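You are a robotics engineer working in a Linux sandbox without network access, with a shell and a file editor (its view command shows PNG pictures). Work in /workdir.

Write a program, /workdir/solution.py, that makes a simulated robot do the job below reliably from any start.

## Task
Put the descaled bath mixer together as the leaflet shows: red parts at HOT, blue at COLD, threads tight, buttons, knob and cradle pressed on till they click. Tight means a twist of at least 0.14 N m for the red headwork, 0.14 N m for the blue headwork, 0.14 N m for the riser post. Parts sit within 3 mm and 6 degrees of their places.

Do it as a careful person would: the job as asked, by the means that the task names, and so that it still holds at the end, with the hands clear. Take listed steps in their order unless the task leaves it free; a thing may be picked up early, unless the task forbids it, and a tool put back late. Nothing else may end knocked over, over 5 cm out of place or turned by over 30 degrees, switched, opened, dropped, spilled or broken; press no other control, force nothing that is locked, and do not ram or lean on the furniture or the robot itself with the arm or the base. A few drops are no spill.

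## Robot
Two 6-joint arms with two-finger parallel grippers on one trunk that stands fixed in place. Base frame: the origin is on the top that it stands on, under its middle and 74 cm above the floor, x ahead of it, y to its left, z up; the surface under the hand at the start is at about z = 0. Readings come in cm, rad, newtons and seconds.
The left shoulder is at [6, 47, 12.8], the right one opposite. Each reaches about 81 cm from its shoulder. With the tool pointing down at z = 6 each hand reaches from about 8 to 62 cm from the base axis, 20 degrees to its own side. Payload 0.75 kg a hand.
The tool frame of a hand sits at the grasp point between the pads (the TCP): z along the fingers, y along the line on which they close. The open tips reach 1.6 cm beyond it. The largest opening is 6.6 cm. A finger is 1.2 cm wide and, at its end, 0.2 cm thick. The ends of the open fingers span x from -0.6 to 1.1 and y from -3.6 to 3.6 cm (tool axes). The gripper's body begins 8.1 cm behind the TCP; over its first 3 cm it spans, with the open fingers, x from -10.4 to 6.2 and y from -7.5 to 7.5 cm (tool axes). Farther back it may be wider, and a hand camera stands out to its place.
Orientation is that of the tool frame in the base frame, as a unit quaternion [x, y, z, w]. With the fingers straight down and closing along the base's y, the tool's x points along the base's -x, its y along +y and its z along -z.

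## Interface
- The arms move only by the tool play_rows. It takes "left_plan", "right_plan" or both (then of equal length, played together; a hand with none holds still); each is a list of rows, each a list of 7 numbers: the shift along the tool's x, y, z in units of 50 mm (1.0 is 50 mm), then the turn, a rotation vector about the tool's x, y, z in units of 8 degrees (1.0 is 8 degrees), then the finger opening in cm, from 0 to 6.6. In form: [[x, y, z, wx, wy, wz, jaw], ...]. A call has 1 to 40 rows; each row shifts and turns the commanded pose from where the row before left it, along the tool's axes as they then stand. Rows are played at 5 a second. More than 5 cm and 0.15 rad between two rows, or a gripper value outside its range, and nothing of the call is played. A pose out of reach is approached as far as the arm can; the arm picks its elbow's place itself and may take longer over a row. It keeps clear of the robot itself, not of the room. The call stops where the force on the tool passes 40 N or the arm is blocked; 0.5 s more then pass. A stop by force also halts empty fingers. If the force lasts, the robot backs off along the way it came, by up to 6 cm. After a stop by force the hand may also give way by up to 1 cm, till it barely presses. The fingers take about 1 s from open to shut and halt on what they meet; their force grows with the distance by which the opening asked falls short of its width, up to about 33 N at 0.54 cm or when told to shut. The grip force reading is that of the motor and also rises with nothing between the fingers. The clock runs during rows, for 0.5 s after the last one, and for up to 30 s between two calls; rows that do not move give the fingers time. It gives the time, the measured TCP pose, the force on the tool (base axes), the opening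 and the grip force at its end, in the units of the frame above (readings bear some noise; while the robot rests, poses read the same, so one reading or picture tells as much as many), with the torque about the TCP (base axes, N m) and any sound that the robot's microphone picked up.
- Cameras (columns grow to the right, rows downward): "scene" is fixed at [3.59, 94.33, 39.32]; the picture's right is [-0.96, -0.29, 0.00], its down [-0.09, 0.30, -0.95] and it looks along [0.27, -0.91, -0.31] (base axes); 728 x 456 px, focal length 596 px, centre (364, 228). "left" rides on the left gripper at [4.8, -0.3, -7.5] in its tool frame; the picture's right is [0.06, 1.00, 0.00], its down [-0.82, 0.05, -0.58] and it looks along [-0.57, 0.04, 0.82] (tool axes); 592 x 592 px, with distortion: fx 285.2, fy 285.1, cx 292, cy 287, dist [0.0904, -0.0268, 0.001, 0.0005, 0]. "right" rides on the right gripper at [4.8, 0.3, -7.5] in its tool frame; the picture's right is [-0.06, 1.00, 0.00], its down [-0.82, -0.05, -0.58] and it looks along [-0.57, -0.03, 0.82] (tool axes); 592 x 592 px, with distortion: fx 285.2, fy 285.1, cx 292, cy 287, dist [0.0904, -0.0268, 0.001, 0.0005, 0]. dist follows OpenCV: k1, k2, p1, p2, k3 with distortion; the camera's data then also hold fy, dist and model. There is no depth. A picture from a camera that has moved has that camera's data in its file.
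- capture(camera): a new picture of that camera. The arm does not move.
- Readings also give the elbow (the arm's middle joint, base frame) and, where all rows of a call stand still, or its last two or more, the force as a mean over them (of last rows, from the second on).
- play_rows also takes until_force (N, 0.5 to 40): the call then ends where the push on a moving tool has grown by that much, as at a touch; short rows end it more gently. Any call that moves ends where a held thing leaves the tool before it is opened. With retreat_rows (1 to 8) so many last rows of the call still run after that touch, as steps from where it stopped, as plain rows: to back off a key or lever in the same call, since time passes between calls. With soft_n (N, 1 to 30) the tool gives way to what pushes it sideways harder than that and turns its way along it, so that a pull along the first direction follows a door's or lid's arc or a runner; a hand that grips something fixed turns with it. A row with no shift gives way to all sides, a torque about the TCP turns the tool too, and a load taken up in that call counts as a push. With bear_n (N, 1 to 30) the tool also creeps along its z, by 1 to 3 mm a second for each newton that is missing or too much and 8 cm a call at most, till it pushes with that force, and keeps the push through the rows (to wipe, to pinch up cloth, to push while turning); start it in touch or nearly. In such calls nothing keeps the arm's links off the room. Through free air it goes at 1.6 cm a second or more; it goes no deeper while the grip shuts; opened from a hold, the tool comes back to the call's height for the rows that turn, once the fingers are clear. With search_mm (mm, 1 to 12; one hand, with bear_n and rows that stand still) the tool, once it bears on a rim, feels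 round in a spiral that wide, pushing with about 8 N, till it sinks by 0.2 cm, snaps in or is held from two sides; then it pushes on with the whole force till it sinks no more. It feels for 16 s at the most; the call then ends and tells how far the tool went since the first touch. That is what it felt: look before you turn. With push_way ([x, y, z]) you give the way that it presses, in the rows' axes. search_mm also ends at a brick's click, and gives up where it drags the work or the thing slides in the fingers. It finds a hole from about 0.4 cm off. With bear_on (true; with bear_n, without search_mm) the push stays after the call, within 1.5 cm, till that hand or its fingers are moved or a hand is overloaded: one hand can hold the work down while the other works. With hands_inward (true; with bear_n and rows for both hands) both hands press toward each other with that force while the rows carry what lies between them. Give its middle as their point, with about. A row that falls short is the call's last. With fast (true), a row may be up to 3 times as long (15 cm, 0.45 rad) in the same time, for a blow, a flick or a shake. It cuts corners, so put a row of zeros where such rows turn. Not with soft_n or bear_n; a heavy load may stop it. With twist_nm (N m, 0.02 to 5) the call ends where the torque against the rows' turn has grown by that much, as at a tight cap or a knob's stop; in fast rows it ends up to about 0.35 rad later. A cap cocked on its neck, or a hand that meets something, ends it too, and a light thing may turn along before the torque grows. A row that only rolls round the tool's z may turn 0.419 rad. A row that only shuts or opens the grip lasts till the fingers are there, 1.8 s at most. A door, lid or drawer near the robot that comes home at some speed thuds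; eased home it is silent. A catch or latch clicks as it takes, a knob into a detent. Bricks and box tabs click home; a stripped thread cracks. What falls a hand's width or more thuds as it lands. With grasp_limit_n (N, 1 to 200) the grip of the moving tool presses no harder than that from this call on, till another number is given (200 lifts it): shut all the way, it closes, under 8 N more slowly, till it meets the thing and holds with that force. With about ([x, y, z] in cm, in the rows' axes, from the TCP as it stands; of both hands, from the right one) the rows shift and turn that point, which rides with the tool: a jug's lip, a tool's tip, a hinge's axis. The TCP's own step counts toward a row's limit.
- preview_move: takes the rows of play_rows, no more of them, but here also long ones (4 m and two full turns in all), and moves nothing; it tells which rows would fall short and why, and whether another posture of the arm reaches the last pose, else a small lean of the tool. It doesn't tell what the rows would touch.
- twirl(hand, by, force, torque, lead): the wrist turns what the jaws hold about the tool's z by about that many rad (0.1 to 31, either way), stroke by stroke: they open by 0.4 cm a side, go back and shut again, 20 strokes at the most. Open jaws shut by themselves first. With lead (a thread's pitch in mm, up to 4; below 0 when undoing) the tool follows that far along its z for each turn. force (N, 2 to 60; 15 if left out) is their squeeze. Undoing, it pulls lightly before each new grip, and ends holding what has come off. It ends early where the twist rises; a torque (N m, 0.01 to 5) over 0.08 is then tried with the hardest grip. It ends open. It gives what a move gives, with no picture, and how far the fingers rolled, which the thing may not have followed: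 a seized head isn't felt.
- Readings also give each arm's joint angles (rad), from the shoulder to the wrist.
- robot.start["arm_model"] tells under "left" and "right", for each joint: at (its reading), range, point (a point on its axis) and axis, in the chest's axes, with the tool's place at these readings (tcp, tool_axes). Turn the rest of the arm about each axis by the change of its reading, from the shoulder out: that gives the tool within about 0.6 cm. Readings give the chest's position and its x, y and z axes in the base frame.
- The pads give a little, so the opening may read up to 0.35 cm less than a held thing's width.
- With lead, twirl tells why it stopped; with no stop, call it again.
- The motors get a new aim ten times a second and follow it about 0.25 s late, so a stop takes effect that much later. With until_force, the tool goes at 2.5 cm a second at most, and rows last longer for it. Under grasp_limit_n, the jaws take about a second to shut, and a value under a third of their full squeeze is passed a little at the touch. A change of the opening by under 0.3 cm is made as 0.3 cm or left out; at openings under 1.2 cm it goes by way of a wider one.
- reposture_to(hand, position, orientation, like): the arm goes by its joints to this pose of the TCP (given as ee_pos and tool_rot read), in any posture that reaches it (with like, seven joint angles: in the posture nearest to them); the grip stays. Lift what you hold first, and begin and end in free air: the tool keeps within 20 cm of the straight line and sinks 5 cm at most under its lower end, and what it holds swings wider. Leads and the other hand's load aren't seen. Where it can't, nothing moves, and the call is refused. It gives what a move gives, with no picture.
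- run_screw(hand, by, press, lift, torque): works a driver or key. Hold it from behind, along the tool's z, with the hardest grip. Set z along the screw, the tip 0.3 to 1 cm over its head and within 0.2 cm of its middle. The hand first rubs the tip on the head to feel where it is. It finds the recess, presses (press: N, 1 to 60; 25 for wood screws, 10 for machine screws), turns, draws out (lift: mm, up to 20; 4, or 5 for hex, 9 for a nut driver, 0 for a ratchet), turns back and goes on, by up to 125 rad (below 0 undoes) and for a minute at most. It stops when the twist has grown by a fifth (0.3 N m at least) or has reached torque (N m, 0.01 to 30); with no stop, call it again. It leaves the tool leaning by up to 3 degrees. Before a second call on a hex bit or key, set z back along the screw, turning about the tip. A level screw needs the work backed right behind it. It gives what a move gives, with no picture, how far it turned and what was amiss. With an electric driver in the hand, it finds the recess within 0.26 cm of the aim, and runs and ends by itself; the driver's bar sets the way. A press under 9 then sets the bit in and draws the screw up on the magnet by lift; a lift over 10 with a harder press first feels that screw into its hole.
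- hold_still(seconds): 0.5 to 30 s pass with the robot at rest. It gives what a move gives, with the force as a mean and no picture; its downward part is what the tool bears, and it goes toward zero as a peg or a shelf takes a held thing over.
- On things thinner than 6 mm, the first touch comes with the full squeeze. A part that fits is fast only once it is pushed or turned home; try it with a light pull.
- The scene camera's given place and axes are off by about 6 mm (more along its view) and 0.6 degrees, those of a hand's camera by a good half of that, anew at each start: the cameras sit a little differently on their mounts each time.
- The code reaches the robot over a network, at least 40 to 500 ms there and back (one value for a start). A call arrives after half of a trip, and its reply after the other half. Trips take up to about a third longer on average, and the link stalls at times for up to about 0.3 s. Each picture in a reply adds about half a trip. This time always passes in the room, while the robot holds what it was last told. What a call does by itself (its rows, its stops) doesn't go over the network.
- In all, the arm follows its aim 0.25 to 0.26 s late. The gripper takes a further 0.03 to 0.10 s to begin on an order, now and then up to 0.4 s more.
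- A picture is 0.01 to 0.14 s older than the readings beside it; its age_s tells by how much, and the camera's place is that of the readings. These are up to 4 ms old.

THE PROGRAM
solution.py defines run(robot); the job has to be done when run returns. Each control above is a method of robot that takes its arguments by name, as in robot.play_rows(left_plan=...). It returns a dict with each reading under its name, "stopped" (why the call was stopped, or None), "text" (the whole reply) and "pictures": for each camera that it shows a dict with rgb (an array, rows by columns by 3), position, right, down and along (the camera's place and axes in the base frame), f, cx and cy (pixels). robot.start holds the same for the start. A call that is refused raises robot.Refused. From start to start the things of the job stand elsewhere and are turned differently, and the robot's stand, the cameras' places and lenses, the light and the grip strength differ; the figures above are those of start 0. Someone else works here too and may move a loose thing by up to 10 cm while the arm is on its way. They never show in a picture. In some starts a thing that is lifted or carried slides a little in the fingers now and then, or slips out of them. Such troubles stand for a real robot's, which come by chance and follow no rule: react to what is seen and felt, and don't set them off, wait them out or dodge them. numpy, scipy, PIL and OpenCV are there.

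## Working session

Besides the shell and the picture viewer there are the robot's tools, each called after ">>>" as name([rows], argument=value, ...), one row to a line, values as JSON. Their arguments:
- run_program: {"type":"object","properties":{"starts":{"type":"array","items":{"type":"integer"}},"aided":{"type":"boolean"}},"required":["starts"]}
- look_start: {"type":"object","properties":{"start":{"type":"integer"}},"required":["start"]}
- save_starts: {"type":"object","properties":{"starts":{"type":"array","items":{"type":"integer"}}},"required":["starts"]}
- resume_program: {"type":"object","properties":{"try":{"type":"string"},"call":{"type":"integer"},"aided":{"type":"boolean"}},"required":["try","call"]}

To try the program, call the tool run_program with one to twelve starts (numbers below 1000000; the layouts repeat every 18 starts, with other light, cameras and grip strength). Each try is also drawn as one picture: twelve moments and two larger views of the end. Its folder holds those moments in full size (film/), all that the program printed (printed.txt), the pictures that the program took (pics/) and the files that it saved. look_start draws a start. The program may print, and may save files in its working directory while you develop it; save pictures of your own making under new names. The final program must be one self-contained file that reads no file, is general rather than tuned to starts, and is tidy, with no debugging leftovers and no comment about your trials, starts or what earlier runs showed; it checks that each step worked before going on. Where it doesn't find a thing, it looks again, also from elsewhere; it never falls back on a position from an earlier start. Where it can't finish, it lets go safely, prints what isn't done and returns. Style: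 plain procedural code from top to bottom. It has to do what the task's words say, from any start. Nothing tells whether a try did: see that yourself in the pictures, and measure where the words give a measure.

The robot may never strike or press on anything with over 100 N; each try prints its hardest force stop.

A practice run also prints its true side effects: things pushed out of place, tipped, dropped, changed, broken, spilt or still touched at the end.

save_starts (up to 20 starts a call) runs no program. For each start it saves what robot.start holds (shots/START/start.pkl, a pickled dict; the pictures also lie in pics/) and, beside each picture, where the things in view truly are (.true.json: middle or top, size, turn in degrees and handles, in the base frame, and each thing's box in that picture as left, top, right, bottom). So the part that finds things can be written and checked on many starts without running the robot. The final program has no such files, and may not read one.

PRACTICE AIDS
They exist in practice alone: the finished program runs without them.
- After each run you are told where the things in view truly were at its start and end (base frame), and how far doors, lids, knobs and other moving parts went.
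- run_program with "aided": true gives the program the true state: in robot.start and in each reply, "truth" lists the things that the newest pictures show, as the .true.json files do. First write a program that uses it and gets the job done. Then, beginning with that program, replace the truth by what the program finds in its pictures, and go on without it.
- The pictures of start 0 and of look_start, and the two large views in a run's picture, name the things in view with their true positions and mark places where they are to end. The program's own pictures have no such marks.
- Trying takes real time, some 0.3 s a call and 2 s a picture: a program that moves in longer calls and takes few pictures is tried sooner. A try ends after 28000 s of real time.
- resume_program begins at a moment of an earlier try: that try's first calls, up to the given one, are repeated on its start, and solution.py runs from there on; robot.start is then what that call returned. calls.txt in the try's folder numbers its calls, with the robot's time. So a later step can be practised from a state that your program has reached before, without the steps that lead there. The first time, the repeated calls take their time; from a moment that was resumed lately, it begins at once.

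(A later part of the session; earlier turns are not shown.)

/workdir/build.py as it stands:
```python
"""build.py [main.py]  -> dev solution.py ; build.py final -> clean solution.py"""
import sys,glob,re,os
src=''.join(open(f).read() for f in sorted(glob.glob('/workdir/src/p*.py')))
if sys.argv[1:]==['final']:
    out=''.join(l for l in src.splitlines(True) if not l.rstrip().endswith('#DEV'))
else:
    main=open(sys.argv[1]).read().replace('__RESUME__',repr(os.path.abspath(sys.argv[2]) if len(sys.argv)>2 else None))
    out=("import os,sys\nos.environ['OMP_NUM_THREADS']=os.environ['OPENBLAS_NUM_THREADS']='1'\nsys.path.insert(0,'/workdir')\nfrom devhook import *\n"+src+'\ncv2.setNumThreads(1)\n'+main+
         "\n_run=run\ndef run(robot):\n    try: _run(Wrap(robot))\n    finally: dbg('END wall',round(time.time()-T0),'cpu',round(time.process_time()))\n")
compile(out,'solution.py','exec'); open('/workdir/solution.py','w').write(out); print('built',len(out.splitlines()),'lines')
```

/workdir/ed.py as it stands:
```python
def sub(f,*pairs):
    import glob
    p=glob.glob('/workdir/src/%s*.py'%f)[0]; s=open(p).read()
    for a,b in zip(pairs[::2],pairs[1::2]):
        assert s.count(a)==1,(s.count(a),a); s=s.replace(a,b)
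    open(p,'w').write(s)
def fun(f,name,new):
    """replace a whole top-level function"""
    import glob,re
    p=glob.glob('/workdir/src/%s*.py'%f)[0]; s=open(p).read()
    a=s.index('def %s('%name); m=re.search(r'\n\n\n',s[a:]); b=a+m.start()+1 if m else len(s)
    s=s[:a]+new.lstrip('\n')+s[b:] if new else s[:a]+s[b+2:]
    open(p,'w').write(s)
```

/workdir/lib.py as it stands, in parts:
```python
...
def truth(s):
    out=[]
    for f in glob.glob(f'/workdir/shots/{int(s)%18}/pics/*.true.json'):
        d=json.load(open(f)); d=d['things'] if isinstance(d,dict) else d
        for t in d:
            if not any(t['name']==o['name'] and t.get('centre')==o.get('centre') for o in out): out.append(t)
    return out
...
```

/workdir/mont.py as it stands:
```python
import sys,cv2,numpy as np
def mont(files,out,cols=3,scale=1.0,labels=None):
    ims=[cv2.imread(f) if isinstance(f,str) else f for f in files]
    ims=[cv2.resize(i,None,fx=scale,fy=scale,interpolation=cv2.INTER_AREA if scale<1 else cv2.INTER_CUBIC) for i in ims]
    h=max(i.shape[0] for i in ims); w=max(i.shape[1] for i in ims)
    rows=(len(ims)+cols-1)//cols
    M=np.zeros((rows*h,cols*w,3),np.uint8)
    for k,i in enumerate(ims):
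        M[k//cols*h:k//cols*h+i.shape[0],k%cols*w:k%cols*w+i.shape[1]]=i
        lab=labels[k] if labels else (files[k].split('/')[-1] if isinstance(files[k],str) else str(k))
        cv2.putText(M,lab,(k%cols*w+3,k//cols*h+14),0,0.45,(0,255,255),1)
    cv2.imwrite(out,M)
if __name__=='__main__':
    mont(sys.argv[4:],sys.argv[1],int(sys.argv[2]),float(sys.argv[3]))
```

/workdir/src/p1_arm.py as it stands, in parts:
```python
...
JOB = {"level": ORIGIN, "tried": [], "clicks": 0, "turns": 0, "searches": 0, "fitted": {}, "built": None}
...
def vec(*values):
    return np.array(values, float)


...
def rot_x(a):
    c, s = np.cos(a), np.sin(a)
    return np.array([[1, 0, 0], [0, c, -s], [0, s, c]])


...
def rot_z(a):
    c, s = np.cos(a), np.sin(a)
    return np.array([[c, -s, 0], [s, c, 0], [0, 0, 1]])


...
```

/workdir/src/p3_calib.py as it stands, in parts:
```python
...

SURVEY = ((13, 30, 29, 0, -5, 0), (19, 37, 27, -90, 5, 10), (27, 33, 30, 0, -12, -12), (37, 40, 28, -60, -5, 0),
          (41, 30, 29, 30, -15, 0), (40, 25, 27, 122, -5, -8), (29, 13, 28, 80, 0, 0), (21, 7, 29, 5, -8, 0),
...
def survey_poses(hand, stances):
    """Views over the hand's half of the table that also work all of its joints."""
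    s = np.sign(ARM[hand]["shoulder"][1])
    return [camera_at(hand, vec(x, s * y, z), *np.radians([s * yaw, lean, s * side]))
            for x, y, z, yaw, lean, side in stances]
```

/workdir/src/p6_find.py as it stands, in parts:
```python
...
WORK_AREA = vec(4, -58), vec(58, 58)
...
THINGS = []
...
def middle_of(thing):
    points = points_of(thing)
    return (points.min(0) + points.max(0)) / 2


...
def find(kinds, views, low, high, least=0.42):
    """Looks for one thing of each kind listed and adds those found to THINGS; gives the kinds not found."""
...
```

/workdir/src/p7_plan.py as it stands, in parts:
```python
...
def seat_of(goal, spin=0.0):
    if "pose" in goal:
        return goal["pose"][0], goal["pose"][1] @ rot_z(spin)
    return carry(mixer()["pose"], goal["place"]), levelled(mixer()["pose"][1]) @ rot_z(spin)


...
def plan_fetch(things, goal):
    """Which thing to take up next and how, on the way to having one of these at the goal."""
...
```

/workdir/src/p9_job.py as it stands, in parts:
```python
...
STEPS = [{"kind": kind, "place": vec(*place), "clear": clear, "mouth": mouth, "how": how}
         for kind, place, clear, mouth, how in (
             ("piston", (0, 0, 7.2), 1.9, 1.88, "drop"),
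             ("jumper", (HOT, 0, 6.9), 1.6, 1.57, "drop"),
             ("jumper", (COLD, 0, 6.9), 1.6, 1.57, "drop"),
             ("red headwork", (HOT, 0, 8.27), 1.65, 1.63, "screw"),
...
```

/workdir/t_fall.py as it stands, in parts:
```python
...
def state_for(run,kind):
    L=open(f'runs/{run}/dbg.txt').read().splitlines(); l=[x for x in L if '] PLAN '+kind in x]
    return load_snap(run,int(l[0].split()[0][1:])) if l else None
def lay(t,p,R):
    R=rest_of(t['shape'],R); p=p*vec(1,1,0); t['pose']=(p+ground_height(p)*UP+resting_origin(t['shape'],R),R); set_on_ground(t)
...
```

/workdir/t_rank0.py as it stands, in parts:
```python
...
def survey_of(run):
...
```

```bash
cd /workdir && cat > t_tmp.py <<'EOF'
from t_rank0 import *
PARTS=list({tuple(step["place"]): step["kind"] for step in STEPS}.values())
run='018_start195'
V=survey_of(run); GT=[t for t in THINGS if t['kind'] in PARTS]; THINGS[:]=[t for t in THINGS if t['kind'] not in PARTS]
find(PARTS,V,*WORK_AREA)
print([middle_of(t) for t in GT if t['kind']=='piston'],[middle_of(t) for t in THINGS if t['kind']=='piston'],[t['centre'] for t in truth('195') if 'piston' in t['name']])
EOF
python3 t_tmp.py; cat > t_rear2.py <<'EOF'
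from t_fall import *
rng=np.random.default_rng(0)
for kind,tilt in (('piston',90),('knob',90),('red button',90),('shroud',96),('jumper',104)):
  for p in ((-7,26.7,0),(-5,-12,0),(3,8,0)):
    run='022_start216'; goal=state_for(run,kind); JOB['tried']=[]; t=[t for t in THINGS if t['kind']==kind][0]
    lay(t,vec(*p),rot_z(rng.uniform(0,6.28))@rot_x(rad(tilt))); out=[]
    for it in range(4):
        pl=plan_fetch([t],goal); out.append('%.1f %s'%(pl['cost'],pl.get('hand')))
        if pl['cost']==np.inf or 'place' in pl['goal']: break
        s=seat_of(pl['goal'],pl['spin']); lay(t,middle_of(dict(t,pose=s)),s[1])
    print(kind,p,out,flush=True)
EOF
timeout 500 python3 t_rear2.py
```

```text
[array([33.51,  3.12,  2.86])] [array([31.11, 31.79,  2.5 ])] [[31.3, 31.6, 2.4]]
piston (-7, 26.7, 0) ['2.5 left']
piston (-5, -12, 0) ['2.5 right']
piston (3, 8, 0) ['3.2 left']
knob (-7, 26.7, 0) ['1.4 left']
knob (-5, -12, 0) ['1.4 right']
knob (3, 8, 0) ['3.6 left', '1.4 right']
red button (-7, 26.7, 0) ['1.4 left']
red button (-5, -12, 0) ['1.4 right']
red button (3, 8, 0) ['1.8 left']
shroud (-7, 26.7, 0) ['1.8 left']
shroud (-5, -12, 0) ['4.8 right']
shroud (3, 8, 0) ['8.1 left']
jumper (-7, 26.7, 0) ['4.9 left', '0.9 left']
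jumper (-5, -12, 0) ['6.0 right', '0.9 left']
jumper (3, 8, 0) ['9.9 left', '0.9 left']
```

```bash
cd /workdir && cat > e1.py <<'EOF'
from ed import *
sub('p3','''    """Views over the hand's half of the table that also work all of its joints."""
''','''    """The tool poses for these views, mirrored for the right hand."""
''','''SURVEY = ((13''','''# Views over the left half of the table, as the camera's place, yaw, lean and tilt; they also work all of the joints.
SURVEY = ((13''')
EOF
python3 e1.py; sed -n 200,222p src/p3_calib.py; python3 build.py final && python3 lint.py | grep -v shadows; cp solution.py old/final_027.py; cp -r src old/src_027; diff old/final_026.py solution.py
```

```text
        for hand in HANDS:
            if "mount_seen" not in ARM[hand]:
                sight_fingers(hand, [view for view in views if view["hand"] == hand])
    for view in views:
        del view["clear"]
    return support


# Views over the left half of the table, as the camera's place, yaw, lean and tilt; they also work all of the joints.
SURVEY = ((13, 30, 29, 0, -5, 0), (19, 37, 27, -90, 5, 10), (27, 33, 30, 0, -12, -12), (37, 40, 28, -60, -5, 0),
          (41, 30, 29, 30, -15, 0), (40, 25, 27, 122, -5, -8), (29, 13, 28, 80, 0, 0), (21, 7, 29, 5, -8, 0),
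          (29, 13, 29, -65, -5, 5))
REARWARD = ((16, 10, 28, -150, -5, 0), (4, 27, 28, -100, -5, 0), (8, 12, 28, 130, -5, 0), (20, 24, 28, 180, -5, 0))


def survey_poses(hand, stances):
    """The tool poses for these views, mirrored for the right hand."""
    s = np.sign(ARM[hand]["shoulder"][1])
    return [camera_at(hand, vec(x, s * y, z), *np.radians([s * yaw, lean, s * side]))
            for x, y, z, yaw, lean, side in stances]
built 2372 lines
unused top: ['run']
long []
21c21
< JOB = {"level": ORIGIN, "tried": [], "clicks": 0, "turns": 0, "searches": 0, "fitted": {}}
---
> JOB = {"level": ORIGIN, "tried": [], "clicks": 0, "turns": 0, "searches": 0, "fitted": {}, "built": None}
580a581
> # Views over the left half of the table, as the camera's place, yaw, lean and tilt; they also work all of the joints.
583a585
> REARWARD = ((16, 10, 28, -150, -5, 0), (4, 27, 28, -100, -5, 0), (8, 12, 28, 130, -5, 0), (20, 24, 28, 180, -5, 0))
586,587c588,589
< def survey_poses(hand):
<     """Views over the hand's half of the table that also work all of its joints."""
---
> def survey_poses(hand, stances):
>     """The tool poses for these views, mirrored for the right hand."""
590c592
<             for x, y, z, yaw, lean, side in SURVEY]
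---
>             for x, y, z, yaw, lean, side in stances]
951c953,954
< TABLE = vec(4, -58), vec(58, 58)
---
> WORK_AREA = vec(4, -58), vec(58, 58)
> TABLE = vec(-12, -58), vec(58, 58)
975c978
<     return {"kind": kind, "shape": KINDS[kind][0], "pose": pose}
---
>     return {"kind": kind, "shape": JOB["built"] if kind == "mixer" and JOB["built"] else KINDS[kind][0], "pose": pose}
1159a1163,1169
> def shown_share(points, view):
>     """The share of these points that a picture shows past the fingers and the known things."""
>     pixels, depth = project(view, local(view["camera"], points))
>     cover = pick(view["depth"], pixels) if "depth" in view else np.inf
>     return (pick(clear_pixels(view), pixels) & (depth < cover + 1.5)).mean()
> 
> 
1163,1166c1173
<     worth = []
<     for view in views:
<         pixels = project(view, local(view["camera"], points))[0]
<         worth.append(pick(clear_pixels(view), pixels).mean() ** 2 / norm(points.mean(0) - view["camera"][0]))
---
>     worth = [shown_share(points, view) ** 2 / norm(points.mean(0) - view["camera"][0]) for view in views]
1192c1199
<     colours = 1 if "mat" in thing["kind"] else colour_match(thing, views)
---
>     colours = 1 if "mat" in thing["kind"] or thing["shape"] is JOB["built"] else colour_match(thing, views)
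1250c1257,1258
<         if thing["kind"] in wanted and thing["match"] > match and not taken:
---
>         shown = max(shown_share(points_of(thing)[::9], view) for view in views)
>         if thing["kind"] in wanted and thing["match"] > match and shown > 0.4 and not taken:
1788c1796,1797
<     return [view for hand in free_hands() for view in look_from(hand, [[shifted(pose, shift)] for pose in survey_poses(hand)])]
---
>     return [view for hand in free_hands()
>             for view in look_from(hand, [[shifted(pose, shift)] for pose in survey_poses(hand, SURVEY + REARWARD)])]
1823c1832
<     seen = likeliest([seen] + lookalikes(thing, views, spot[:2] - reach, spot[:2] + reach, 0.48))
---
>     seen = likeliest([seen] + lookalikes(thing, views, spot[:2] - reach, spot[:2] + reach, 0.51))
1826,1827c1835,1836
<     if seen["match"] < 0.42 and kind != "mixer":
<         THINGS[:] = all_but(thing)
---
>     if seen["match"] < 0.42:
>         THINGS[:] = THINGS if kind == "mixer" else all_but(thing)
1831c1840
<     thing.update({"pose": seen["pose"], "lost": seen["match"] < 0.42, "just found": True})
---
>     thing.update({"pose": seen["pose"], "lost": False, "just found": True})
1841c1850
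<             for pose in survey_poses(hand):
---
>             for pose in survey_poses(hand, SURVEY):
1848c1857
<         if np.median(support) > 30 and not find(SLABS, views, *TABLE):
---
>         if np.median(support) > 30 and not find(SLABS, views, *WORK_AREA):
1856c1865
<     missing = find({tuple(step["place"]): step["kind"] for step in STEPS}.values(), views, *TABLE)
---
>     missing = find({tuple(step["place"]): step["kind"] for step in STEPS}.values(), views, *WORK_AREA)
2183a2193
>         relax(hand)
2279c2289,2290
<     mixer()["shape"] = joined(KINDS["mixer"][0], *[moved(KINDS[kind][0], pose) for kind, pose in JOB["fitted"].values()])
---
>     parts = [moved(KINDS[kind][0], pose) for kind, pose in JOB["fitted"].values()]
>     JOB["built"] = mixer()["shape"] = joined(KINDS["mixer"][0], *parts)
```

>>> run_program(starts=[234,231,240,241,242,243,244,245,246,247,248,249])

```text
start 234: the program ran to its end; ended at 1229 s after 582 calls; force stops 0; side effects: none; picture: runs/028_start234/film.png
truly, at the start (base frame, cm): bath mixer body middle [33.8, 4.1, 4.6], turned -94.0 degrees; washer jumper middle [31.7, 36.3, 2.3], turned -176.0 degrees; bell shroud middle [47.2, 42.4, 2.0], turned -56.0 degrees; washer jumper middle [36.9, 40.8, 2.3], turned -4.0 degrees; bell shroud middle [42.0, 20.8, 2.2], turned 9.0 degrees; diverter piston middle [31.2, 25.8, 2.4], turned -102.0 degrees; cross handle middle [23.8, -20.8, 1.8], turned -171.0 degrees; cross handle middle [21.1, -31.8, 1.8], turned -76.0 degrees; shower handset middle [39.0, -26.5, 3.4], turned -94.0 degrees; red headwork middle [25.4, 43.2, 1.1], turned 128.0 degrees; red index button middle [26.2, 30.5, 1.5], turned 33.0 degrees; blue headwork middle [47.1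, 34.9, 2.1], turned -25.0 degrees; blue index button middle [22.2, 12.6, 0.7], turned -145.0 degrees; diverter knob middle [35.9, 24.3, 1.9], turned 179.0 degrees; riser post middle [32.0, -19.4, 6.2], turned -94.0 degrees; handset cradle middle [31.2, -30.9, 3.1], turned -94.0 degrees
truly, at the end (base frame, cm): bath mixer body middle [33.7, 4.0, 4.6], turned -95.0 degrees; bell shroud middle [36.7, 12.8, 10.1], turned -158.0 degrees; bell shroud middle [35.3, -5.2, 10.1], turned 25.0 degrees; cross handle middle [35.3, -5.1, 12.6], turned 85.0 degrees; cross handle middle [36.7, 12.7, 12.6], turned -4.0 degrees; shower handset middle [36.1, 5.4, 19.8], turned -95.0 degrees; red index button middle [36.7, 12.8, 14.3], turned 37.0 degrees; blue index button middle [35.3, -5.2, 14.3], turned -150.0 degrees; diverter knob middle [30.4, 4.3, 9.3], turned -175.0 degrees; riser post middle [36.0, 3.8, 13.6], turned -51.0 degrees; handset cradle middle [36.0, 3.8, 20.0], turned -94.0 degrees; valve parts board middle [35.7, 32.1, 1.0], turned -94.0 degrees; shower parts board middle [31.3, -25.5, 2.2], turned -94.0 degrees; yellow t-shirt middle [53.5, -40.5, 3.1], its own corners (two of the hem, then the upper outer ends) [[50.2, -41.4, 0.9], [52.7, -42.3, 0.1], [58.7, -49.5, 0.1], [51.4, -30.4, 0.2]], the middle of its top edge [58.0, -39.1, 0.2], 22% lying open

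start 231: the program ran to its end; ended at 1351 s after 593 calls; force stops 0; side effects: none; picture: runs/028_start231/film.png
truly, at the start (base frame, cm): bath mixer body middle [35.6, -3.4, 4.6], turned -96.0 degrees; washer jumper middle [45.7, 17.9, 2.3], turned -21.0 degrees; bell shroud middle [49.3, 29.3, 2.4], turned -68.0 degrees; washer jumper middle [25.0, 27.4, 0.6], turned -97.0 degrees; bell shroud middle [39.0, 22.8, 2.4], turned -96.0 degrees; diverter piston middle [31.3, 31.6, 2.4], turned 107.0 degrees; cross handle middle [25.3, -21.1, 1.8], turned 151.0 degrees; cross handle middle [23.5, -38.5, 1.8], turned 169.0 degrees; shower handset middle [39.8, -34.6, 3.4], turned -96.0 degrees; red headwork middle [38.7, 36.8, 1.0], turned 88.0 degrees; red index button middle [29.7, 22.8, 1.5], turned 97.0 degrees; blue headwork middle [42.1, 27.6, 2.1], turned -78.0 degrees; blue index button middle [30.4, 18.2, 1.5], turned -96.0 degrees; diverter knob middle [39.2, 16.7, 1.9], turned 76.0 degrees; riser post middle [33.1, -27.3, 6.2], turned -96.0 degrees; handset cradle middle [31.8, -38.7, 3.1], turned -96.0 degrees
truly, at the end (base frame, cm): bath mixer body middle [35.5, -3.4, 4.6], turned -96.0 degrees; bell shroud middle [36.9, -12.7, 10.1], turned -52.0 degrees; cross handle middle [36.9, -12.6, 12.6], turned -97.0 degrees; shower handset middle [37.9, -2.1, 19.8], turned -95.0 degrees; blue index button middle [36.9, -12.6, 14.3], turned 15.0 degrees; riser post middle [37.8, -3.6, 13.6], turned -75.0 degrees; handset cradle middle [37.8, -3.6, 20.0], turned -95.0 degrees; shower parts board middle [32.2, -33.3, 2.2], turned -97.0 degrees; valve parts board middle [38.6, 24.6, 1.0], turned -97.0 degrees; yellow t-shirt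 middle [53.5, -48.8, 3.1], its own corners (two of the hem, then the upper outer ends) [[50.2, -49.6, 0.9], [52.7, -50.5, 0.1], [58.4, -57.9, 0.1], [51.8, -38.5, 0.2]], the middle of its top edge [58.0, -47.6, 0.2], 22% lying open

start 240: the program ran to its end; ended at 1286 s after 672 calls; force stops 1, the hardest at 40 N; side effects: none; picture: runs/028_start240/film.png
truly, at the start (base frame, cm): bath mixer body middle [24.8, 1.1, 4.6], turned -165.0 degrees; washer jumper middle [22.4, 39.4, 0.6], turned 8.0 degrees; bell shroud middle [31.3, 28.8, 2.4], turned -156.0 degrees; washer jumper middle [25.4, 31.5, 2.3], turned 158.0 degrees; bell shroud middle [18.2, 28.6, 2.1], turned 39.0 degrees; diverter piston middle [38.3, 25.9, 2.4], turned -162.0 degrees; cross handle middle [24.1, -24.5, 1.8], turned 0.0 degrees; cross handle middle [21.4, -34.0, 1.8], turned 100.0 degrees; shower handset middle [37.6, -32.9, 3.4], turned -90.0 degrees; red headwork middle [37.4, 31.7, 4.2], turned -90.0 degrees; red index button middle [23.1, 22.2, 1.5], turned 134.0 degrees; blue headwork middle [38.2, 18.9, 2.1], turned 53.0 degrees; blue index button middle [17.9, 16.8, 1.0], turned 88.0 degrees; diverter knob middle [28.1, 19.0, 1.9], turned -90.0 degrees; riser post middle [30.0, -26.4, 6.2], turned -90.0 degrees; handset cradle middle [30.1, -37.9, 3.1], turned -90.0 degrees
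truly, at the end (base frame, cm): bath mixer body middle [24.7, 1.6, 4.6], turned -165.0 degrees; bell shroud middle [16.5, -2.9, 10.1], turned 35.0 degrees; bell shroud middle [34.0, 1.7, 10.1], turned 117.0 degrees; cross handle middle [16.6, -2.9, 12.6], turned -75.0 degrees; cross handle middle [34.0, 1.7, 12.6], turned 15.0 degrees; shower handset middle [26.7, -0.3, 19.8], turned -165.0 degrees; red index button middle [34.0, 1.6, 14.3], turned 179.0 degrees; blue index button middle [16.6, -2.9, 14.3], turned 69.0 degrees; diverter knob middle [23.9, 4.8, 9.3], turned -109.0 degrees; riser post middle [25.3, -0.7, 13.6], turned -65.0 degrees; handset cradle middle [25.3, -0.7, 20.0], turned -165.0 degrees; shower parts board middle [29.8, -32.4, 2.2], turned -90.0 degrees; valve parts board middle [29.9, 26.3, 1.0], turned -90.0 degrees; yellow t-shirt middle [52.4, -44.9, 3.1], its own corners (two of the hem, then the upper outer ends) [[49.3, -46.1, 0.9], [51.8, -46.7, 0.1], [58.3, -53.5, 0.1], [49.7, -34.9, 0.2]], the middle of its top edge [56.8, -43.3, 0.2], 22% lying open; orange towel middle [55.3, 40.6, 2.5], its own corners [[55.6, 48.6, 0.5], [45.5, 38.7, 1.5], [64.3, 35.5, 0.3], [51.9, 46.6, 5.4]], 24% lying open

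start 241: the program ran to its end; ended at 1129 s after 590 calls; force stops 0; side effects: none; picture: runs/028_start241/film.png
truly, at the start (base frame, cm): bath mixer body middle [35.9, -2.9, 4.6], turned -82.0 degrees; washer jumper middle [33.0, 28.4, 2.3], turned -173.0 degrees; bell shroud middle [36.9, 36.8, 2.1], turned 97.0 degrees; washer jumper middle [21.6, 26.1, 2.3], turned -149.0 degrees; bell shroud middle [38.4, 30.1, 2.4], turned 131.0 degrees; diverter piston middle [18.2, 32.6, 0.8], turned 100.0 degrees; cross handle middle [34.0, -20.7, 1.4], turned -84.0 degrees; cross handle middle [33.2, -35.3, 1.8], turned -87.0 degrees; shower handset middle [47.2, -33.6, 3.4], turned -87.0 degrees; red headwork middle [41.3, 19.9, 2.1], turned 120.0 degrees; red index button middle [25.1, 21.4, 1.5], turned -82.0 degrees; blue headwork middle [25.8, 32.3, 2.1], turned 98.0 degrees; blue index button middle [21.5, 8.7, 0.7], turned -112.0 degrees; diverter knob middle [32.1, 19.7, 1.9], turned 26.0 degrees; riser post middle [30.2, -29.7, 1.8], turned -167.0 degrees; handset cradle middle [39.9, -38.9, 3.1], turned -87.0 degrees
truly, at the end (base frame, cm): bath mixer body middle [35.7, -2.8, 4.6], turned -82.0 degrees; bell shroud middle [39.3, -11.5, 10.1], turned -64.0 degrees; bell shroud middle [36.9, 6.4, 10.1], turned -129.0 degrees; diverter piston middle [38.0, -2.4, 8.8], turned 91.0 degrees; cross handle middle [39.3, -11.4, 12.6], turned -172.0 degrees; cross handle middle [36.8, 6.4, 12.6], turned 98.0 degrees; shower handset middle [37.9, -1.0, 19.8], turned -81.0 degrees; red index button middle [36.8, 6.5, 14.3], turned -44.0 degrees; blue index button middle [39.3, -11.4, 14.3], turned -157.0 degrees; diverter knob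 middle [32.5, -3.2, 9.3], turned 6.0 degrees; riser post middle [38.0, -2.4, 13.6], turned 156.0 degrees; handset cradle middle [38.0, -2.4, 20.0], turned -81.0 degrees; shower parts board middle [39.4, -33.4, 2.2], turned -87.0 degrees; valve parts board middle [32.2, 24.9, 1.0], turned -82.0 degrees; orange towel middle [55.4, 42.5, 2.5], its own corners [[54.6, 50.6, 0.5], [45.9, 39.4, 1.5], [65.0, 38.8, 0.3], [51.2, 48.1, 5.4]], 24% lying open

start 242: the program ran to its end; ended at 1238 s after 554 calls; force stops 0; side effects: none; picture: runs/028_start242/film.png
truly, at the start (base frame, cm): bath mixer body middle [27.7, 4.2, 4.6], turned -16.0 degrees; washer jumper middle [40.4, 42.4, 2.3], turned -74.0 degrees; bell shroud middle [26.9, 45.2, 2.0], turned -53.0 degrees; washer jumper middle [36.4, 36.5, 2.3], turned -147.0 degrees; bell shroud middle [34.0, 31.9, 2.4], turned -93.0 degrees; diverter piston middle [39.9, 28.8, 2.4], turned 132.0 degrees; cross handle middle [22.7, -15.3, 1.8], turned -100.0 degrees; cross handle middle [21.2, -23.6, 1.8], turned -100.0 degrees; shower handset middle [35.1, -25.2, 3.4], turned -100.0 degrees; red headwork middle [45.2, 39.9, 2.1], turned 33.0 degrees; red index button middle [27.4, 29.9, 1.5], turned -73.0 degrees; blue headwork middle [22.3, 35.3, 2.1], turned 175.0 degrees; blue index button middle [20.6, 27.3, 0.7], turned -73.0 degrees; diverter knob middle [31.2, 26.4, 1.9], turned -93.0 degrees; riser post middle [28.9, -17.4, 6.2], turned -100.0 degrees; handset cradle middle [26.8, -28.8, 3.1], turned -100.0 degrees
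truly, at the end (base frame, cm): bath mixer body middle [27.7, 4.4, 4.6], turned -15.0 degrees; bell shroud middle [37.0, 4.1, 10.1], turned 130.0 degrees; bell shroud middle [19.7, 9.0, 10.1], turned -146.0 degrees; cross handle middle [19.6, 9.0, 12.6], turned 75.0 degrees; cross handle middle [37.0, 4.3, 12.6], turned -15.0 degrees; shower handset middle [27.0, 7.0, 19.8], turned -15.0 degrees; red index button middle [19.6, 9.0, 14.3], turned -106.0 degrees; blue index button middle [37.0, 4.2, 14.3], turned 16.0 degrees; diverter knob middle [26.8, 1.2, 9.3], turned -129.0 degrees; riser post middle [28.3, 6.6, 13.6], turned -112.0 degrees; handset cradle middle [28.3, 6.6, 20.0], turned -15.0 degrees; valve parts board middle [33.5, 33.5, 1.0], turned -93.0 degrees; shower parts board middle [27.7, -23.4, 2.2], turned -101.0 degrees; yellow t-shirt middle [51.8, -38.9, 3.1], its own corners (two of the hem, then the upper outer ends) [[48.5, -39.8, 0.9], [51.1, -40.6, 0.1], [57.1, -47.8, 0.1], [49.7, -28.8, 0.2]], the middle of its top edge [56.3, -37.5, 0.2], 22% lying open; orange towel middle [59.6, 46.3, 2.4], its own corners [[60.5, 54.4, 0.6], [49.8, 45.0, 1.5], [68.4, 40.7, 0.3], [56.7, 52.6, 5.3]], 24% lying open

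start 243: the program ran to its end; ended at 1567 s after 695 calls; force stops 0; side effects: none; picture: runs/028_start243/film.png
truly, at the start (base frame, cm): bath mixer body middle [30.3, 2.1, 4.6], turned -85.0 degrees; washer jumper middle [36.3, 31.6, 2.3], turned -98.0 degrees; bell shroud middle [17.4, 37.1, 2.4], turned -29.0 degrees; washer jumper middle [23.3, 37.1, 2.3], turned -65.0 degrees; bell shroud middle [25.8, 21.9, 2.4], turned -87.0 degrees; diverter piston middle [29.1, 30.0, 2.4], turned -69.0 degrees; cross handle middle [24.2, -21.5, 1.8], turned 13.0 degrees; cross handle middle [25.2, -30.1, 1.8], turned 2.0 degrees; shower handset middle [40.5, -27.7, 3.4], turned -85.0 degrees; red headwork middle [37.8, 37.6, 2.1], turned -18.0 degrees; red index button middle [20.5, 26.8, 1.5], turned -85.0 degrees; blue headwork middle [37.0, 24.2, 2.1], turned -166.0 degrees; blue index button middle [20.2, 21.7, 1.5], turned -31.0 degrees; diverter knob middle [31.8, 17.5, 1.0], turned -167.0 degrees; riser post middle [33.0, -16.6, 1.7], turned -33.0 degrees; handset cradle middle [33.5, -33.3, 3.1], turned -85.0 degrees
truly, at the end (base frame, cm): bath mixer body middle [30.3, 2.1, 4.6], turned -85.0 degrees; bell shroud middle [33.4, -6.8, 10.1], turned 172.0 degrees; bell shroud middle [31.8, 11.1, 10.1], turned -105.0 degrees; cross handle middle [31.8, 11.3, 12.6], turned 96.0 degrees; cross handle middle [33.3, -6.7, 12.6], turned 4.0 degrees; shower handset middle [32.5, 3.6, 19.8], turned -84.0 degrees; blue index button middle [33.4, -6.7, 14.3], turned 131.0 degrees; diverter knob middle [27.0, 1.8, 9.3], turned 26.0 degrees; riser post middle [32.6, 2.3, 13.6], turned -160.0 degrees; handset cradle middle [32.6, 2.3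, 20.0], turned -84.0 degrees; valve parts board middle [27.8, 29.9, 1.0], turned -85.0 degrees; shower parts board middle [32.7, -27.9, 2.2], turned -85.0 degrees; orange towel middle [51.7, 46.5, 2.5], its own corners [[51.3, 54.6, 0.5], [42.2, 43.8, 1.5], [61.2, 42.3, 0.3], [47.8, 52.3, 5.4]], 24% lying open; yellow t-shirt middle [56.7, -38.9, 3.1], its own corners (two of the hem, then the upper outer ends) [[53.6, -40.3, 0.9], [56.2, -40.7, 0.1], [63.3, -46.9, 0.1], [53.1, -29.2, 0.2]], the middle of its top edge [60.9, -36.8, 0.2], 22% lying open

start 244: the program ran to its end; ended at 1658 s after 678 calls; force stops 0; side effects: none; picture: runs/028_start244/film.png
truly, at the start (base frame, cm): bath mixer body middle [30.8, 3.5, 4.6], turned -76.0 degrees; washer jumper middle [21.7, 27.7, 2.3], turned -9.0 degrees; bell shroud middle [23.1, 36.1, 2.4], turned -76.0 degrees; washer jumper middle [9.0, 33.1, 0.6], turned 164.0 degrees; bell shroud middle [28.6, 43.4, 2.1], turned 4.0 degrees; diverter piston middle [29.8, 28.8, 2.4], turned 166.0 degrees; cross handle middle [29.8, -20.1, 1.8], turned -83.0 degrees; cross handle middle [29.1, -32.1, 1.8], turned -114.0 degrees; shower handset middle [44.6, -25.9, 3.4], turned -83.0 degrees; red headwork middle [33.0, 33.1, 2.1], turned -58.0 degrees; red index button middle [17.2, 26.4, 1.5], turned -76.0 degrees; blue headwork middle [34.0, 25.0, 2.1], turned -63.0 degrees; blue index button middle [19.4, 19.5, 1.5], turned 21.0 degrees; diverter knob middle [28.9, 22.9, 1.9], turned 122.0 degrees; riser post middle [36.4, -20.3, 6.2], turned -83.0 degrees; handset cradle middle [37.8, -31.7, 3.1], turned -83.0 degrees
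truly, at the end (base frame, cm): bath mixer body middle [30.7, 3.5, 4.6], turned -76.0 degrees; bell shroud middle [30.9, 12.8, 10.1], turned -98.0 degrees; bell shroud middle [35.2, -4.8, 10.1], turned -157.0 degrees; cross handle middle [35.1, -4.7, 12.6], turned -75.0 degrees; cross handle middle [30.8, 12.8, 12.6], turned 15.0 degrees; shower handset middle [32.6, 5.5, 19.8], turned -76.0 degrees; red index button middle [30.8, 12.8, 14.3], turned -86.0 degrees; blue index button middle [35.1, -4.7, 14.3], turned -5.0 degrees; diverter knob middle [27.5, 2.7, 9.3], turned 1.0 degrees; riser post middle [33.0, 4.1, 13.6], turned -95.0 degrees; handset cradle middle [33.0, 4.1, 20.0], turned -76.0 degrees; valve parts board middle [23.9, 30.7, 1.0], turned -76.0 degrees; orange towel middle [44.9, 50.9, 2.5], its own corners [[43.2, 58.8, 0.5], [35.8, 46.7, 1.5], [54.9, 48.3, 0.3], [40.1, 55.9, 5.4]], 24% lying open; shower parts board middle [36.7, -26.3, 2.2], turned -84.0 degrees

start 245: the program ran to its end; ended at 1219 s after 570 calls; force stops 0; side effects: none; picture: runs/028_start245/film.png
truly, at the start (base frame, cm): bath mixer body middle [25.8, 0.8, 4.6], turned -90.0 degrees; washer jumper middle [30.5, 36.8, 2.3], turned 128.0 degrees; bell shroud middle [24.2, 40.5, 2.0], turned 26.0 degrees; washer jumper middle [29.1, 29.9, 2.3], turned 138.0 degrees; bell shroud middle [41.3, 31.9, 2.4], turned 98.0 degrees; diverter piston middle [35.3, 20.6, 2.4], turned -121.0 degrees; cross handle middle [20.7, -24.5, 1.8], turned -91.0 degrees; shower handset middle [35.6, -29.9, 3.4], turned -96.0 degrees; red headwork middle [35.8, 39.5, 2.1], turned 127.0 degrees; red index button middle [24.9, 28.8, 1.5], turned 110.0 degrees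; blue headwork middle [40.3, 21.3, 2.1], turned -140.0 degrees; blue index button middle [23.8, 19.2, 1.1], turned 121.0 degrees; diverter knob middle [32.0, 22.2, 1.9], turned -96.0 degrees; riser post middle [29.2, -23.3, 2.1], turned 95.0 degrees; handset cradle middle [27.6, -34.0, 3.1], turned -96.0 degrees; bath mixer leaflet middle [53.5, -8.1, 13.3], turned -94.0 degrees
truly, at the end (base frame, cm): bath mixer body middle [25.7, 0.7, 4.6], turned -90.0 degrees; bell shroud middle [28.1, -8.4, 10.1], turned 143.0 degrees; bell shroud middle [28.0, 9.7, 10.1], turned 47.0 degrees; cross handle middle [28.1, -8.3, 12.6], turned 180.0 degrees; cross handle middle [28.0, 9.8, 12.6], turned -179.0 degrees; shower handset middle [28.1, 2.2, 19.8], turned -90.0 degrees; red index button middle [28.0, 9.7, 14.3], turned 94.0 degrees; blue index button middle [28.1, -8.3, 14.3], turned 107.0 degrees; diverter knob middle [22.5, 0.7, 9.3], turned -127.0 degrees; riser post middle [28.1, 0.7, 13.6], turned 165.0 degrees; handset cradle middle [28.1, 0.8, 20.0], turned -90.0 degrees; shower parts board middle [27.9, -28.6, 2.2], turned -97.0 degrees; valve parts board middle [34.5, 29.2, 1.0], turned -96.0 degrees; yellow t-shirt middle [49.1, -44.1, 3.1], its own corners (two of the hem, then the upper outer ends) [[45.9, -44.9, 0.9], [48.3, -45.8, 0.1], [54.0, -53.3, 0.1], [47.6, -33.8, 0.2]], the middle of its top edge [53.7, -42.9, 0.2], 22% lying open

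start 246: the program ran to its end; ended at 1365 s after 655 calls; force stops 0; side effects: none; picture: runs/028_start246/film.png
truly, at the start (base frame, cm): bath mixer body middle [30.2, -4.0, 4.6], turned -173.0 degrees; washer jumper middle [37.1, 22.4, 2.3], turned -34.0 degrees; bell shroud middle [41.7, 17.1, 2.1], turned 96.0 degrees; washer jumper middle [26.0, 25.5, 2.3], turned 88.0 degrees; bell shroud middle [31.3, 24.0, 2.4], turned -82.0 degrees; diverter piston middle [32.9, 34.5, 2.4], turned 112.0 degrees; cross handle middle [27.9, -18.3, 1.0], turned -53.0 degrees; cross handle middle [32.3, -35.7, 1.8], turned -81.0 degrees; shower handset middle [46.0, -32.4, 3.4], turned -81.0 degrees; red headwork middle [48.8, 29.3, 1.3], turned -95.0 degrees; red index button middle [21.0, 22.9, 1.5], turned 44.0 degrees; blue headwork middle [42.9, 25.4, 1.0], turned 22.0 degrees; blue index button middle [21.6, 11.6, 0.7], turned -64.0 degrees; diverter knob middle [29.8, 18.0, 1.9], turned -82.0 degrees; riser post middle [38.3, -30.3, 2.1], turned -143.0 degrees; handset cradle middle [39.4, -38.5, 3.1], turned -81.0 degrees
truly, at the end (base frame, cm): bath mixer body middle [30.2, -4.2, 4.6], turned -174.0 degrees; bell shroud middle [21.5, -7.5, 10.1], turned 84.0 degrees; bell shroud middle [39.3, -5.7, 10.1], turned -4.0 degrees; diverter piston middle [30.5, -6.6, 8.8], turned 141.0 degrees; cross handle middle [39.4, -5.6, 12.6], turned -85.0 degrees; cross handle middle [21.5, -7.5, 12.6], turned -82.0 degrees; shower handset middle [31.8, -6.3, 19.8], turned -173.0 degrees; red index button middle [39.4, -5.6, 14.3], turned -111.0 degrees; blue index button middle [21.5, -7.5, 14.3], turned -56.0 degrees; diverter knob middle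 [29.8, -0.9, 9.3], turned -107.0 degrees; riser post middle [30.4, -6.5, 13.6], turned -72.0 degrees; handset cradle middle [30.4, -6.5, 20.0], turned -173.0 degrees; shower parts board middle [38.3, -33.1, 2.2], turned -81.0 degrees; valve parts board middle [30.5, 25.4, 1.0], turned -82.0 degrees; orange towel middle [53.6, 43.2, 2.5], its own corners [[52.8, 51.2, 0.5], [44.2, 40.0, 1.5], [63.3, 39.5, 0.3], [49.5, 48.7, 5.4]], 24% lying open

start 247: the program ran to its end; ended at 1310 s after 661 calls; force stops 0; side effects: none; picture: runs/028_start247/film.png
truly, at the start (base frame, cm): bath mixer body middle [33.3, 4.0, 4.6], turned -76.0 degrees; washer jumper middle [37.0, 38.3, 1.7], turned 6.0 degrees; bell shroud middle [34.4, 24.1, 2.4], turned -130.0 degrees; washer jumper middle [24.6, 35.4, 2.3], turned -157.0 degrees; bell shroud middle [27.4, 29.8, 2.4], turned -76.0 degrees; diverter piston middle [35.9, 33.1, 2.4], turned -125.0 degrees; cross handle middle [32.6, -20.6, 1.8], turned -80.0 degrees; cross handle middle [34.0, -29.0, 1.8], turned -80.0 degrees; shower handset middle [47.7, -25.7, 3.4], turned -80.0 degrees; red headwork middle [32.4, 38.3, 4.2], turned -76.0 degrees; red index button middle [15.7, 25.4, 0.7], turned 13.0 degrees; blue headwork middle [23.8, 43.2, 1.0], turned 103.0 degrees; blue index button middle [22.9, 18.6, 0.7], turned 78.0 degrees; diverter knob middle [26.5, 23.7, 1.9], turned -76.0 degrees; riser post middle [38.1, -10.3, 1.3], turned 115.0 degrees; handset cradle middle [41.1, -31.8, 3.1], turned -80.0 degrees
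truly, at the end (base frame, cm): bath mixer body middle [33.0, 3.8, 4.6], turned -77.0 degrees; bell shroud middle [33.3, 13.0, 10.1], turned -120.0 degrees; bell shroud middle [37.2, -4.6, 10.1], turned -17.0 degrees; cross handle middle [33.2, 13.1, 12.6], turned 14.0 degrees; cross handle middle [37.2, -4.5, 12.6], turned 13.0 degrees; shower handset middle [34.9, 5.7, 19.8], turned -78.0 degrees; red index button middle [33.2, 13.1, 14.3], turned -28.0 degrees; blue index button middle [37.2, -4.5, 14.3], turned 93.0 degrees; diverter knob middle [29.8, 3.1, 9.3], turned -99.0 degrees; riser post middle [35.2, 4.3, 13.6], turned -1.0 degrees; handset cradle middle [35.2, 4.3, 20.0], turned -78.0 degrees; valve parts board middle [26.3, 31.1, 1.0], turned -75.0 degrees; orange towel middle [47.7, 51.2, 2.5], its own corners [[46.0, 59.1, 0.5], [38.6, 47.0, 1.5], [57.6, 48.5, 0.3], [42.9, 56.3, 5.4]], 24% lying open; shower parts board middle [40.0, -26.5, 2.2], turned -80.0 degrees

start 248: the program ran to its end; ended at 1228 s after 551 calls; force stops 0; side effects: none; picture: runs/028_start248/film.png
truly, at the start (base frame, cm): bath mixer body middle [30.3, -5.4, 4.6], turned 9.0 degrees; washer jumper middle [17.1, 29.2, 2.3], turned -162.0 degrees; bell shroud middle [36.5, 20.6, 2.4], turned 23.0 degrees; washer jumper middle [26.3, 31.3, 2.3], turned 38.0 degrees; bell shroud middle [27.5, 25.1, 2.4], turned -79.0 degrees; diverter piston middle [23.7, 35.1, 2.4], turned -109.0 degrees; cross handle middle [28.7, -21.7, 1.8], turned 113.0 degrees; cross handle middle [29.6, -34.9, 1.8], turned 76.0 degrees; shower handset middle [44.4, -28.3, 3.4], turned -82.0 degrees; red headwork middle [33.0, 33.3, 4.2], turned -79.0 degrees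; red index button middle [15.7, 19.2, 1.0], turned -89.0 degrees; blue headwork middle [35.1, 27.7, 2.1], turned -78.0 degrees; blue index button middle [17.7, 6.8, 0.7], turned -158.0 degrees; diverter knob middle [29.6, 19.7, 1.9], turned 144.0 degrees; riser post middle [36.1, -22.9, 6.2], turned -82.0 degrees; handset cradle middle [37.7, -34.3, 3.1], turned -82.0 degrees
truly, at the end (base frame, cm): bath mixer body middle [30.3, -5.6, 4.6], turned 7.0 degrees; bell shroud middle [21.1, -4.4, 10.1], turned -22.0 degrees; bell shroud middle [39.0, -2.3, 10.1], turned 121.0 degrees; cross handle middle [39.1, -2.2, 12.6], turned -173.0 degrees; cross handle middle [21.2, -4.3, 12.6], turned 97.0 degrees; red index button middle [21.1, -4.3, 14.3], turned 51.0 degrees; blue index button middle [39.0, -2.2, 14.3], turned 177.0 degrees; diverter knob middle [30.7, -8.8, 9.3], turned -149.0 degrees; riser post middle [30.1, -3.3, 13.6], turned -56.0 degrees; valve parts board middle [26.6, 26.6, 1.0], turned -79.0 degrees; shower parts board middle [36.7, -28.9, 2.2], turned -82.0 degrees; orange towel middle [48.8, 45.5, 2.5], its own corners [[47.6, 53.4, 0.5], [39.5, 41.8, 1.5], [58.6, 42.3, 0.3], [44.3, 50.8, 5.4]], 24% lying open

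start 249: the program ran to its end; ended at 1290 s after 644 calls; force stops 1, the hardest at 40 N; side effects: none; picture: runs/028_start249/film.png
truly, at the start (base frame, cm): bath mixer body middle [35.6, -3.4, 4.6], turned -96.0 degrees; washer jumper middle [45.7, 17.9, 2.3], turned -21.0 degrees; bell shroud middle [49.3, 29.3, 2.4], turned -68.0 degrees; washer jumper middle [25.0, 27.4, 0.6], turned -97.0 degrees; bell shroud middle [39.0, 22.8, 2.4], turned -96.0 degrees; diverter piston middle [31.3, 31.6, 2.4], turned 107.0 degrees; cross handle middle [25.3, -21.1, 1.8], turned 151.0 degrees; cross handle middle [23.5, -38.5, 1.8], turned 169.0 degrees; shower handset middle [39.8, -34.6, 3.4], turned -96.0 degrees; red headwork middle [38.7, 36.8, 1.0], turned 88.0 degrees; red index button middle [29.7, 22.8, 1.5], turned 97.0 degrees; blue headwork middle [42.1, 27.6, 2.1], turned -78.0 degrees; blue index button middle [30.4, 18.2, 1.5], turned -96.0 degrees; diverter knob middle [39.2, 16.7, 1.9], turned 76.0 degrees; riser post middle [33.1, -27.3, 6.2], turned -96.0 degrees; handset cradle middle [31.8, -38.7, 3.1], turned -96.0 degrees
truly, at the end (base frame, cm): bath mixer body middle [35.6, -3.4, 4.6], turned -95.0 degrees; bell shroud middle [38.7, 5.3, 10.1], turned -93.0 degrees; bell shroud middle [37.0, -12.5, 10.1], turned -20.0 degrees; cross handle middle [38.7, 5.3, 12.6], turned -96.0 degrees; cross handle middle [37.0, -12.6, 12.6], turned -96.0 degrees; shower handset middle [38.0, -2.1, 19.8], turned -95.0 degrees; red index button middle [38.7, 5.4, 14.3], turned 56.0 degrees; blue index button middle [37.0, -12.6, 14.4], turned 17.0 degrees; diverter knob middle [32.3, -3.1, 9.3], turned 56.0 degrees; riser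 post middle [37.9, -3.6, 13.6], turned -78.0 degrees; handset cradle middle [37.9, -3.6, 20.0], turned -95.0 degrees; shower parts board middle [32.1, -33.3, 2.2], turned -96.0 degrees; valve parts board middle [38.6, 24.4, 1.0], turned -96.0 degrees; yellow t-shirt middle [53.5, -48.8, 3.1], its own corners (two of the hem, then the upper outer ends) [[50.2, -49.6, 0.9], [52.7, -50.5, 0.1], [58.4, -57.9, 0.1], [51.8, -38.5, 0.2]], the middle of its top edge [58.0, -47.6, 0.2], 22% lying open
```

```bash
cd /workdir; for d in runs/028_*; do echo "$d: $(cat $d/printed.txt | head -5)"; done; cat t_end.py; ls runs/028_start248 runs/028_start248/film; tail -3 runs/028_start248/calls.txt; grep -v "play_rows$\|capture$" runs/028_start249/calls.txt runs/028_start240/calls.txt | cut -c1-220 | head -40
```

```text
runs/028_start231: 
runs/028_start234: 
runs/028_start240: 
runs/028_start241: 
runs/028_start242: 
runs/028_start243: 
runs/028_start244: 
runs/028_start245: 
runs/028_start246: 
runs/028_start247: 
runs/028_start248: 
runs/028_start249: 
"""t_end.py PREFIX : last true pose of each part relative to the mixer (aided runs)"""
from lib import *
for r in sorted(glob.glob(f'runs/{sys.argv[1]}*')):
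    last={}
    for n,name,k,d,w in records(r[5:]):
        T=d.get('truth') if d['pictures'] else None
        if not T: continue
        m=[t for t in T if t['name']=='bath mixer body']
        if not m: continue
        m=m[0]; R=rot_z(rad(m['yaw'])); M=(vec(*m['centre'])*vec(1,1,0)+R@vec(0,2.3,0),R)
        for t in T:
            p=local(M,vec(*t['centre']))
            if p[2]>7 and abs(p[0])<12 and abs(p[1])<8: last[t['name'],int(round(p[0]/9))]=(n,p,t['tilt'],(t['yaw']-m['yaw']+45)%90-45,t)
    print(r[-3:],' '.join('%s%+d t%d%s'%(k[0].split()[-1],k[1],v[2],' y%d'%v[3] if k[0].split()[-1] in('handle','cradle','handset') else '') for k,v in sorted(last.items()) if v[2]>1 or (abs(v[3])>1 and k[0].split()[-1] in('handle','cradle','handset'))),'| handset',last['shower handset',0][:3])
print(last['shower handset',0][4])
runs/028_start248:
calls.txt
film
film.png
pics
printed.txt
solution.py

runs/028_start248/film:
00_0s.png
01_40s.png
02_65s.png
03_149s.png
04_217s.png
05_308s.png
06_385s.png
07_533s.png
08_731s.png
09_952s.png
10_1056s.png
11_1228s.png
549 1191.3 s play_rows
550 1191.8 s capture
551 1227.5 s play_rows
```

View /workdir/runs/028_start248/film.png

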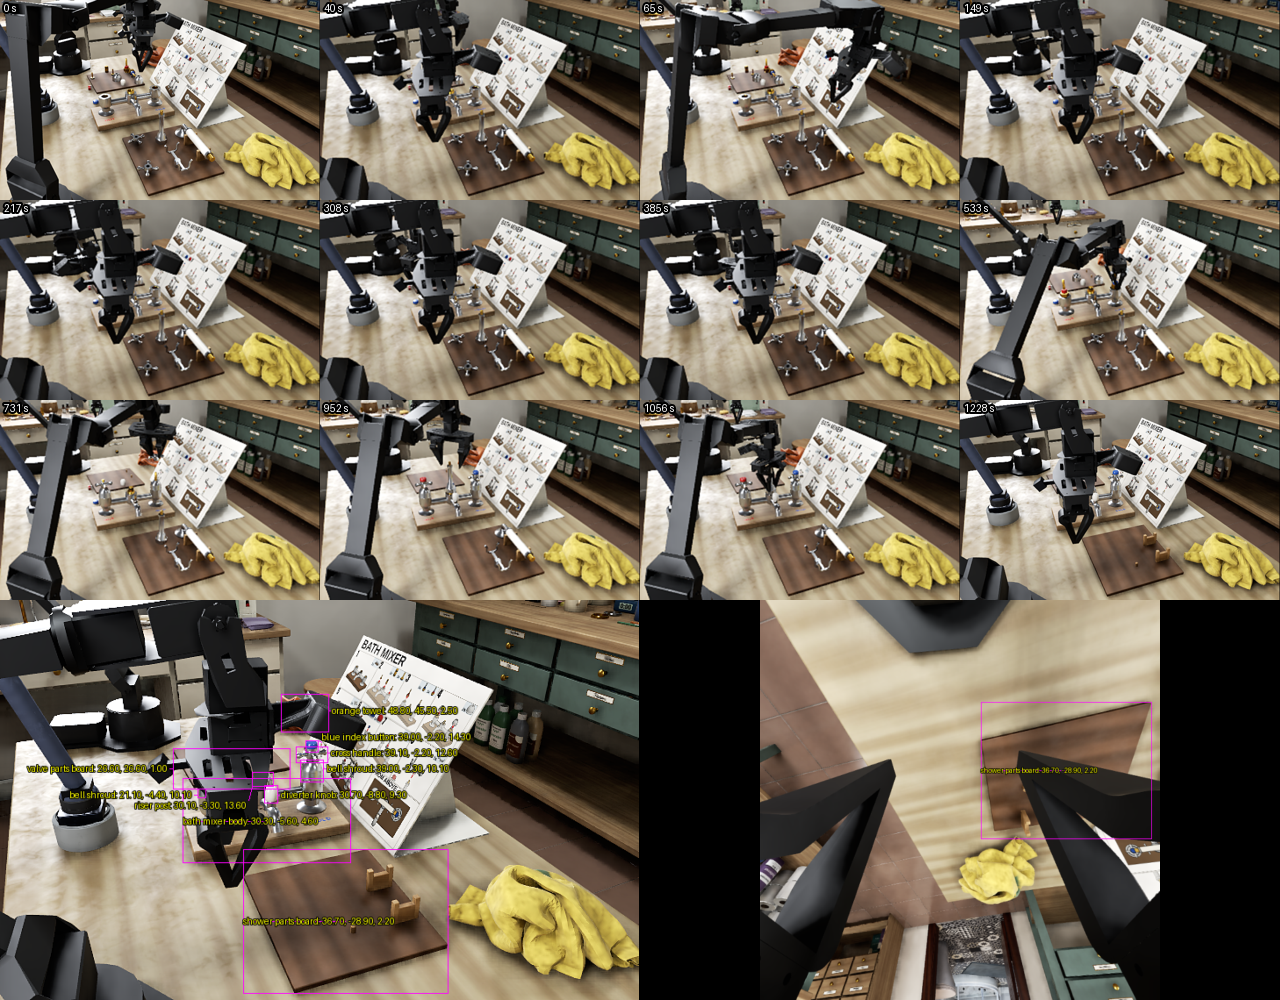

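```bash
cd /workdir && F=""; for s in 248 231 243 249; do F="$F $(ls runs/028_start$s/pics/*.png | grep -v scene | sort -t/ -k4 -n | tail -4 | head -3)"; done; echo $F; python3 mont.py v/a.png 3 0.7 $F
```

```text
runs/028_start248/pics/597_right.png runs/028_start248/pics/599_right.png runs/028_start248/pics/601_right.png runs/028_start231/pics/639_right.png runs/028_start231/pics/641_right.png runs/028_start231/pics/643_right.png runs/028_start243/pics/743_left.png runs/028_start243/pics/746_left.png runs/028_start243/pics/748_left.png runs/028_start249/pics/686_right.png runs/028_start249/pics/688_right.png runs/028_start249/pics/690_right.png
```

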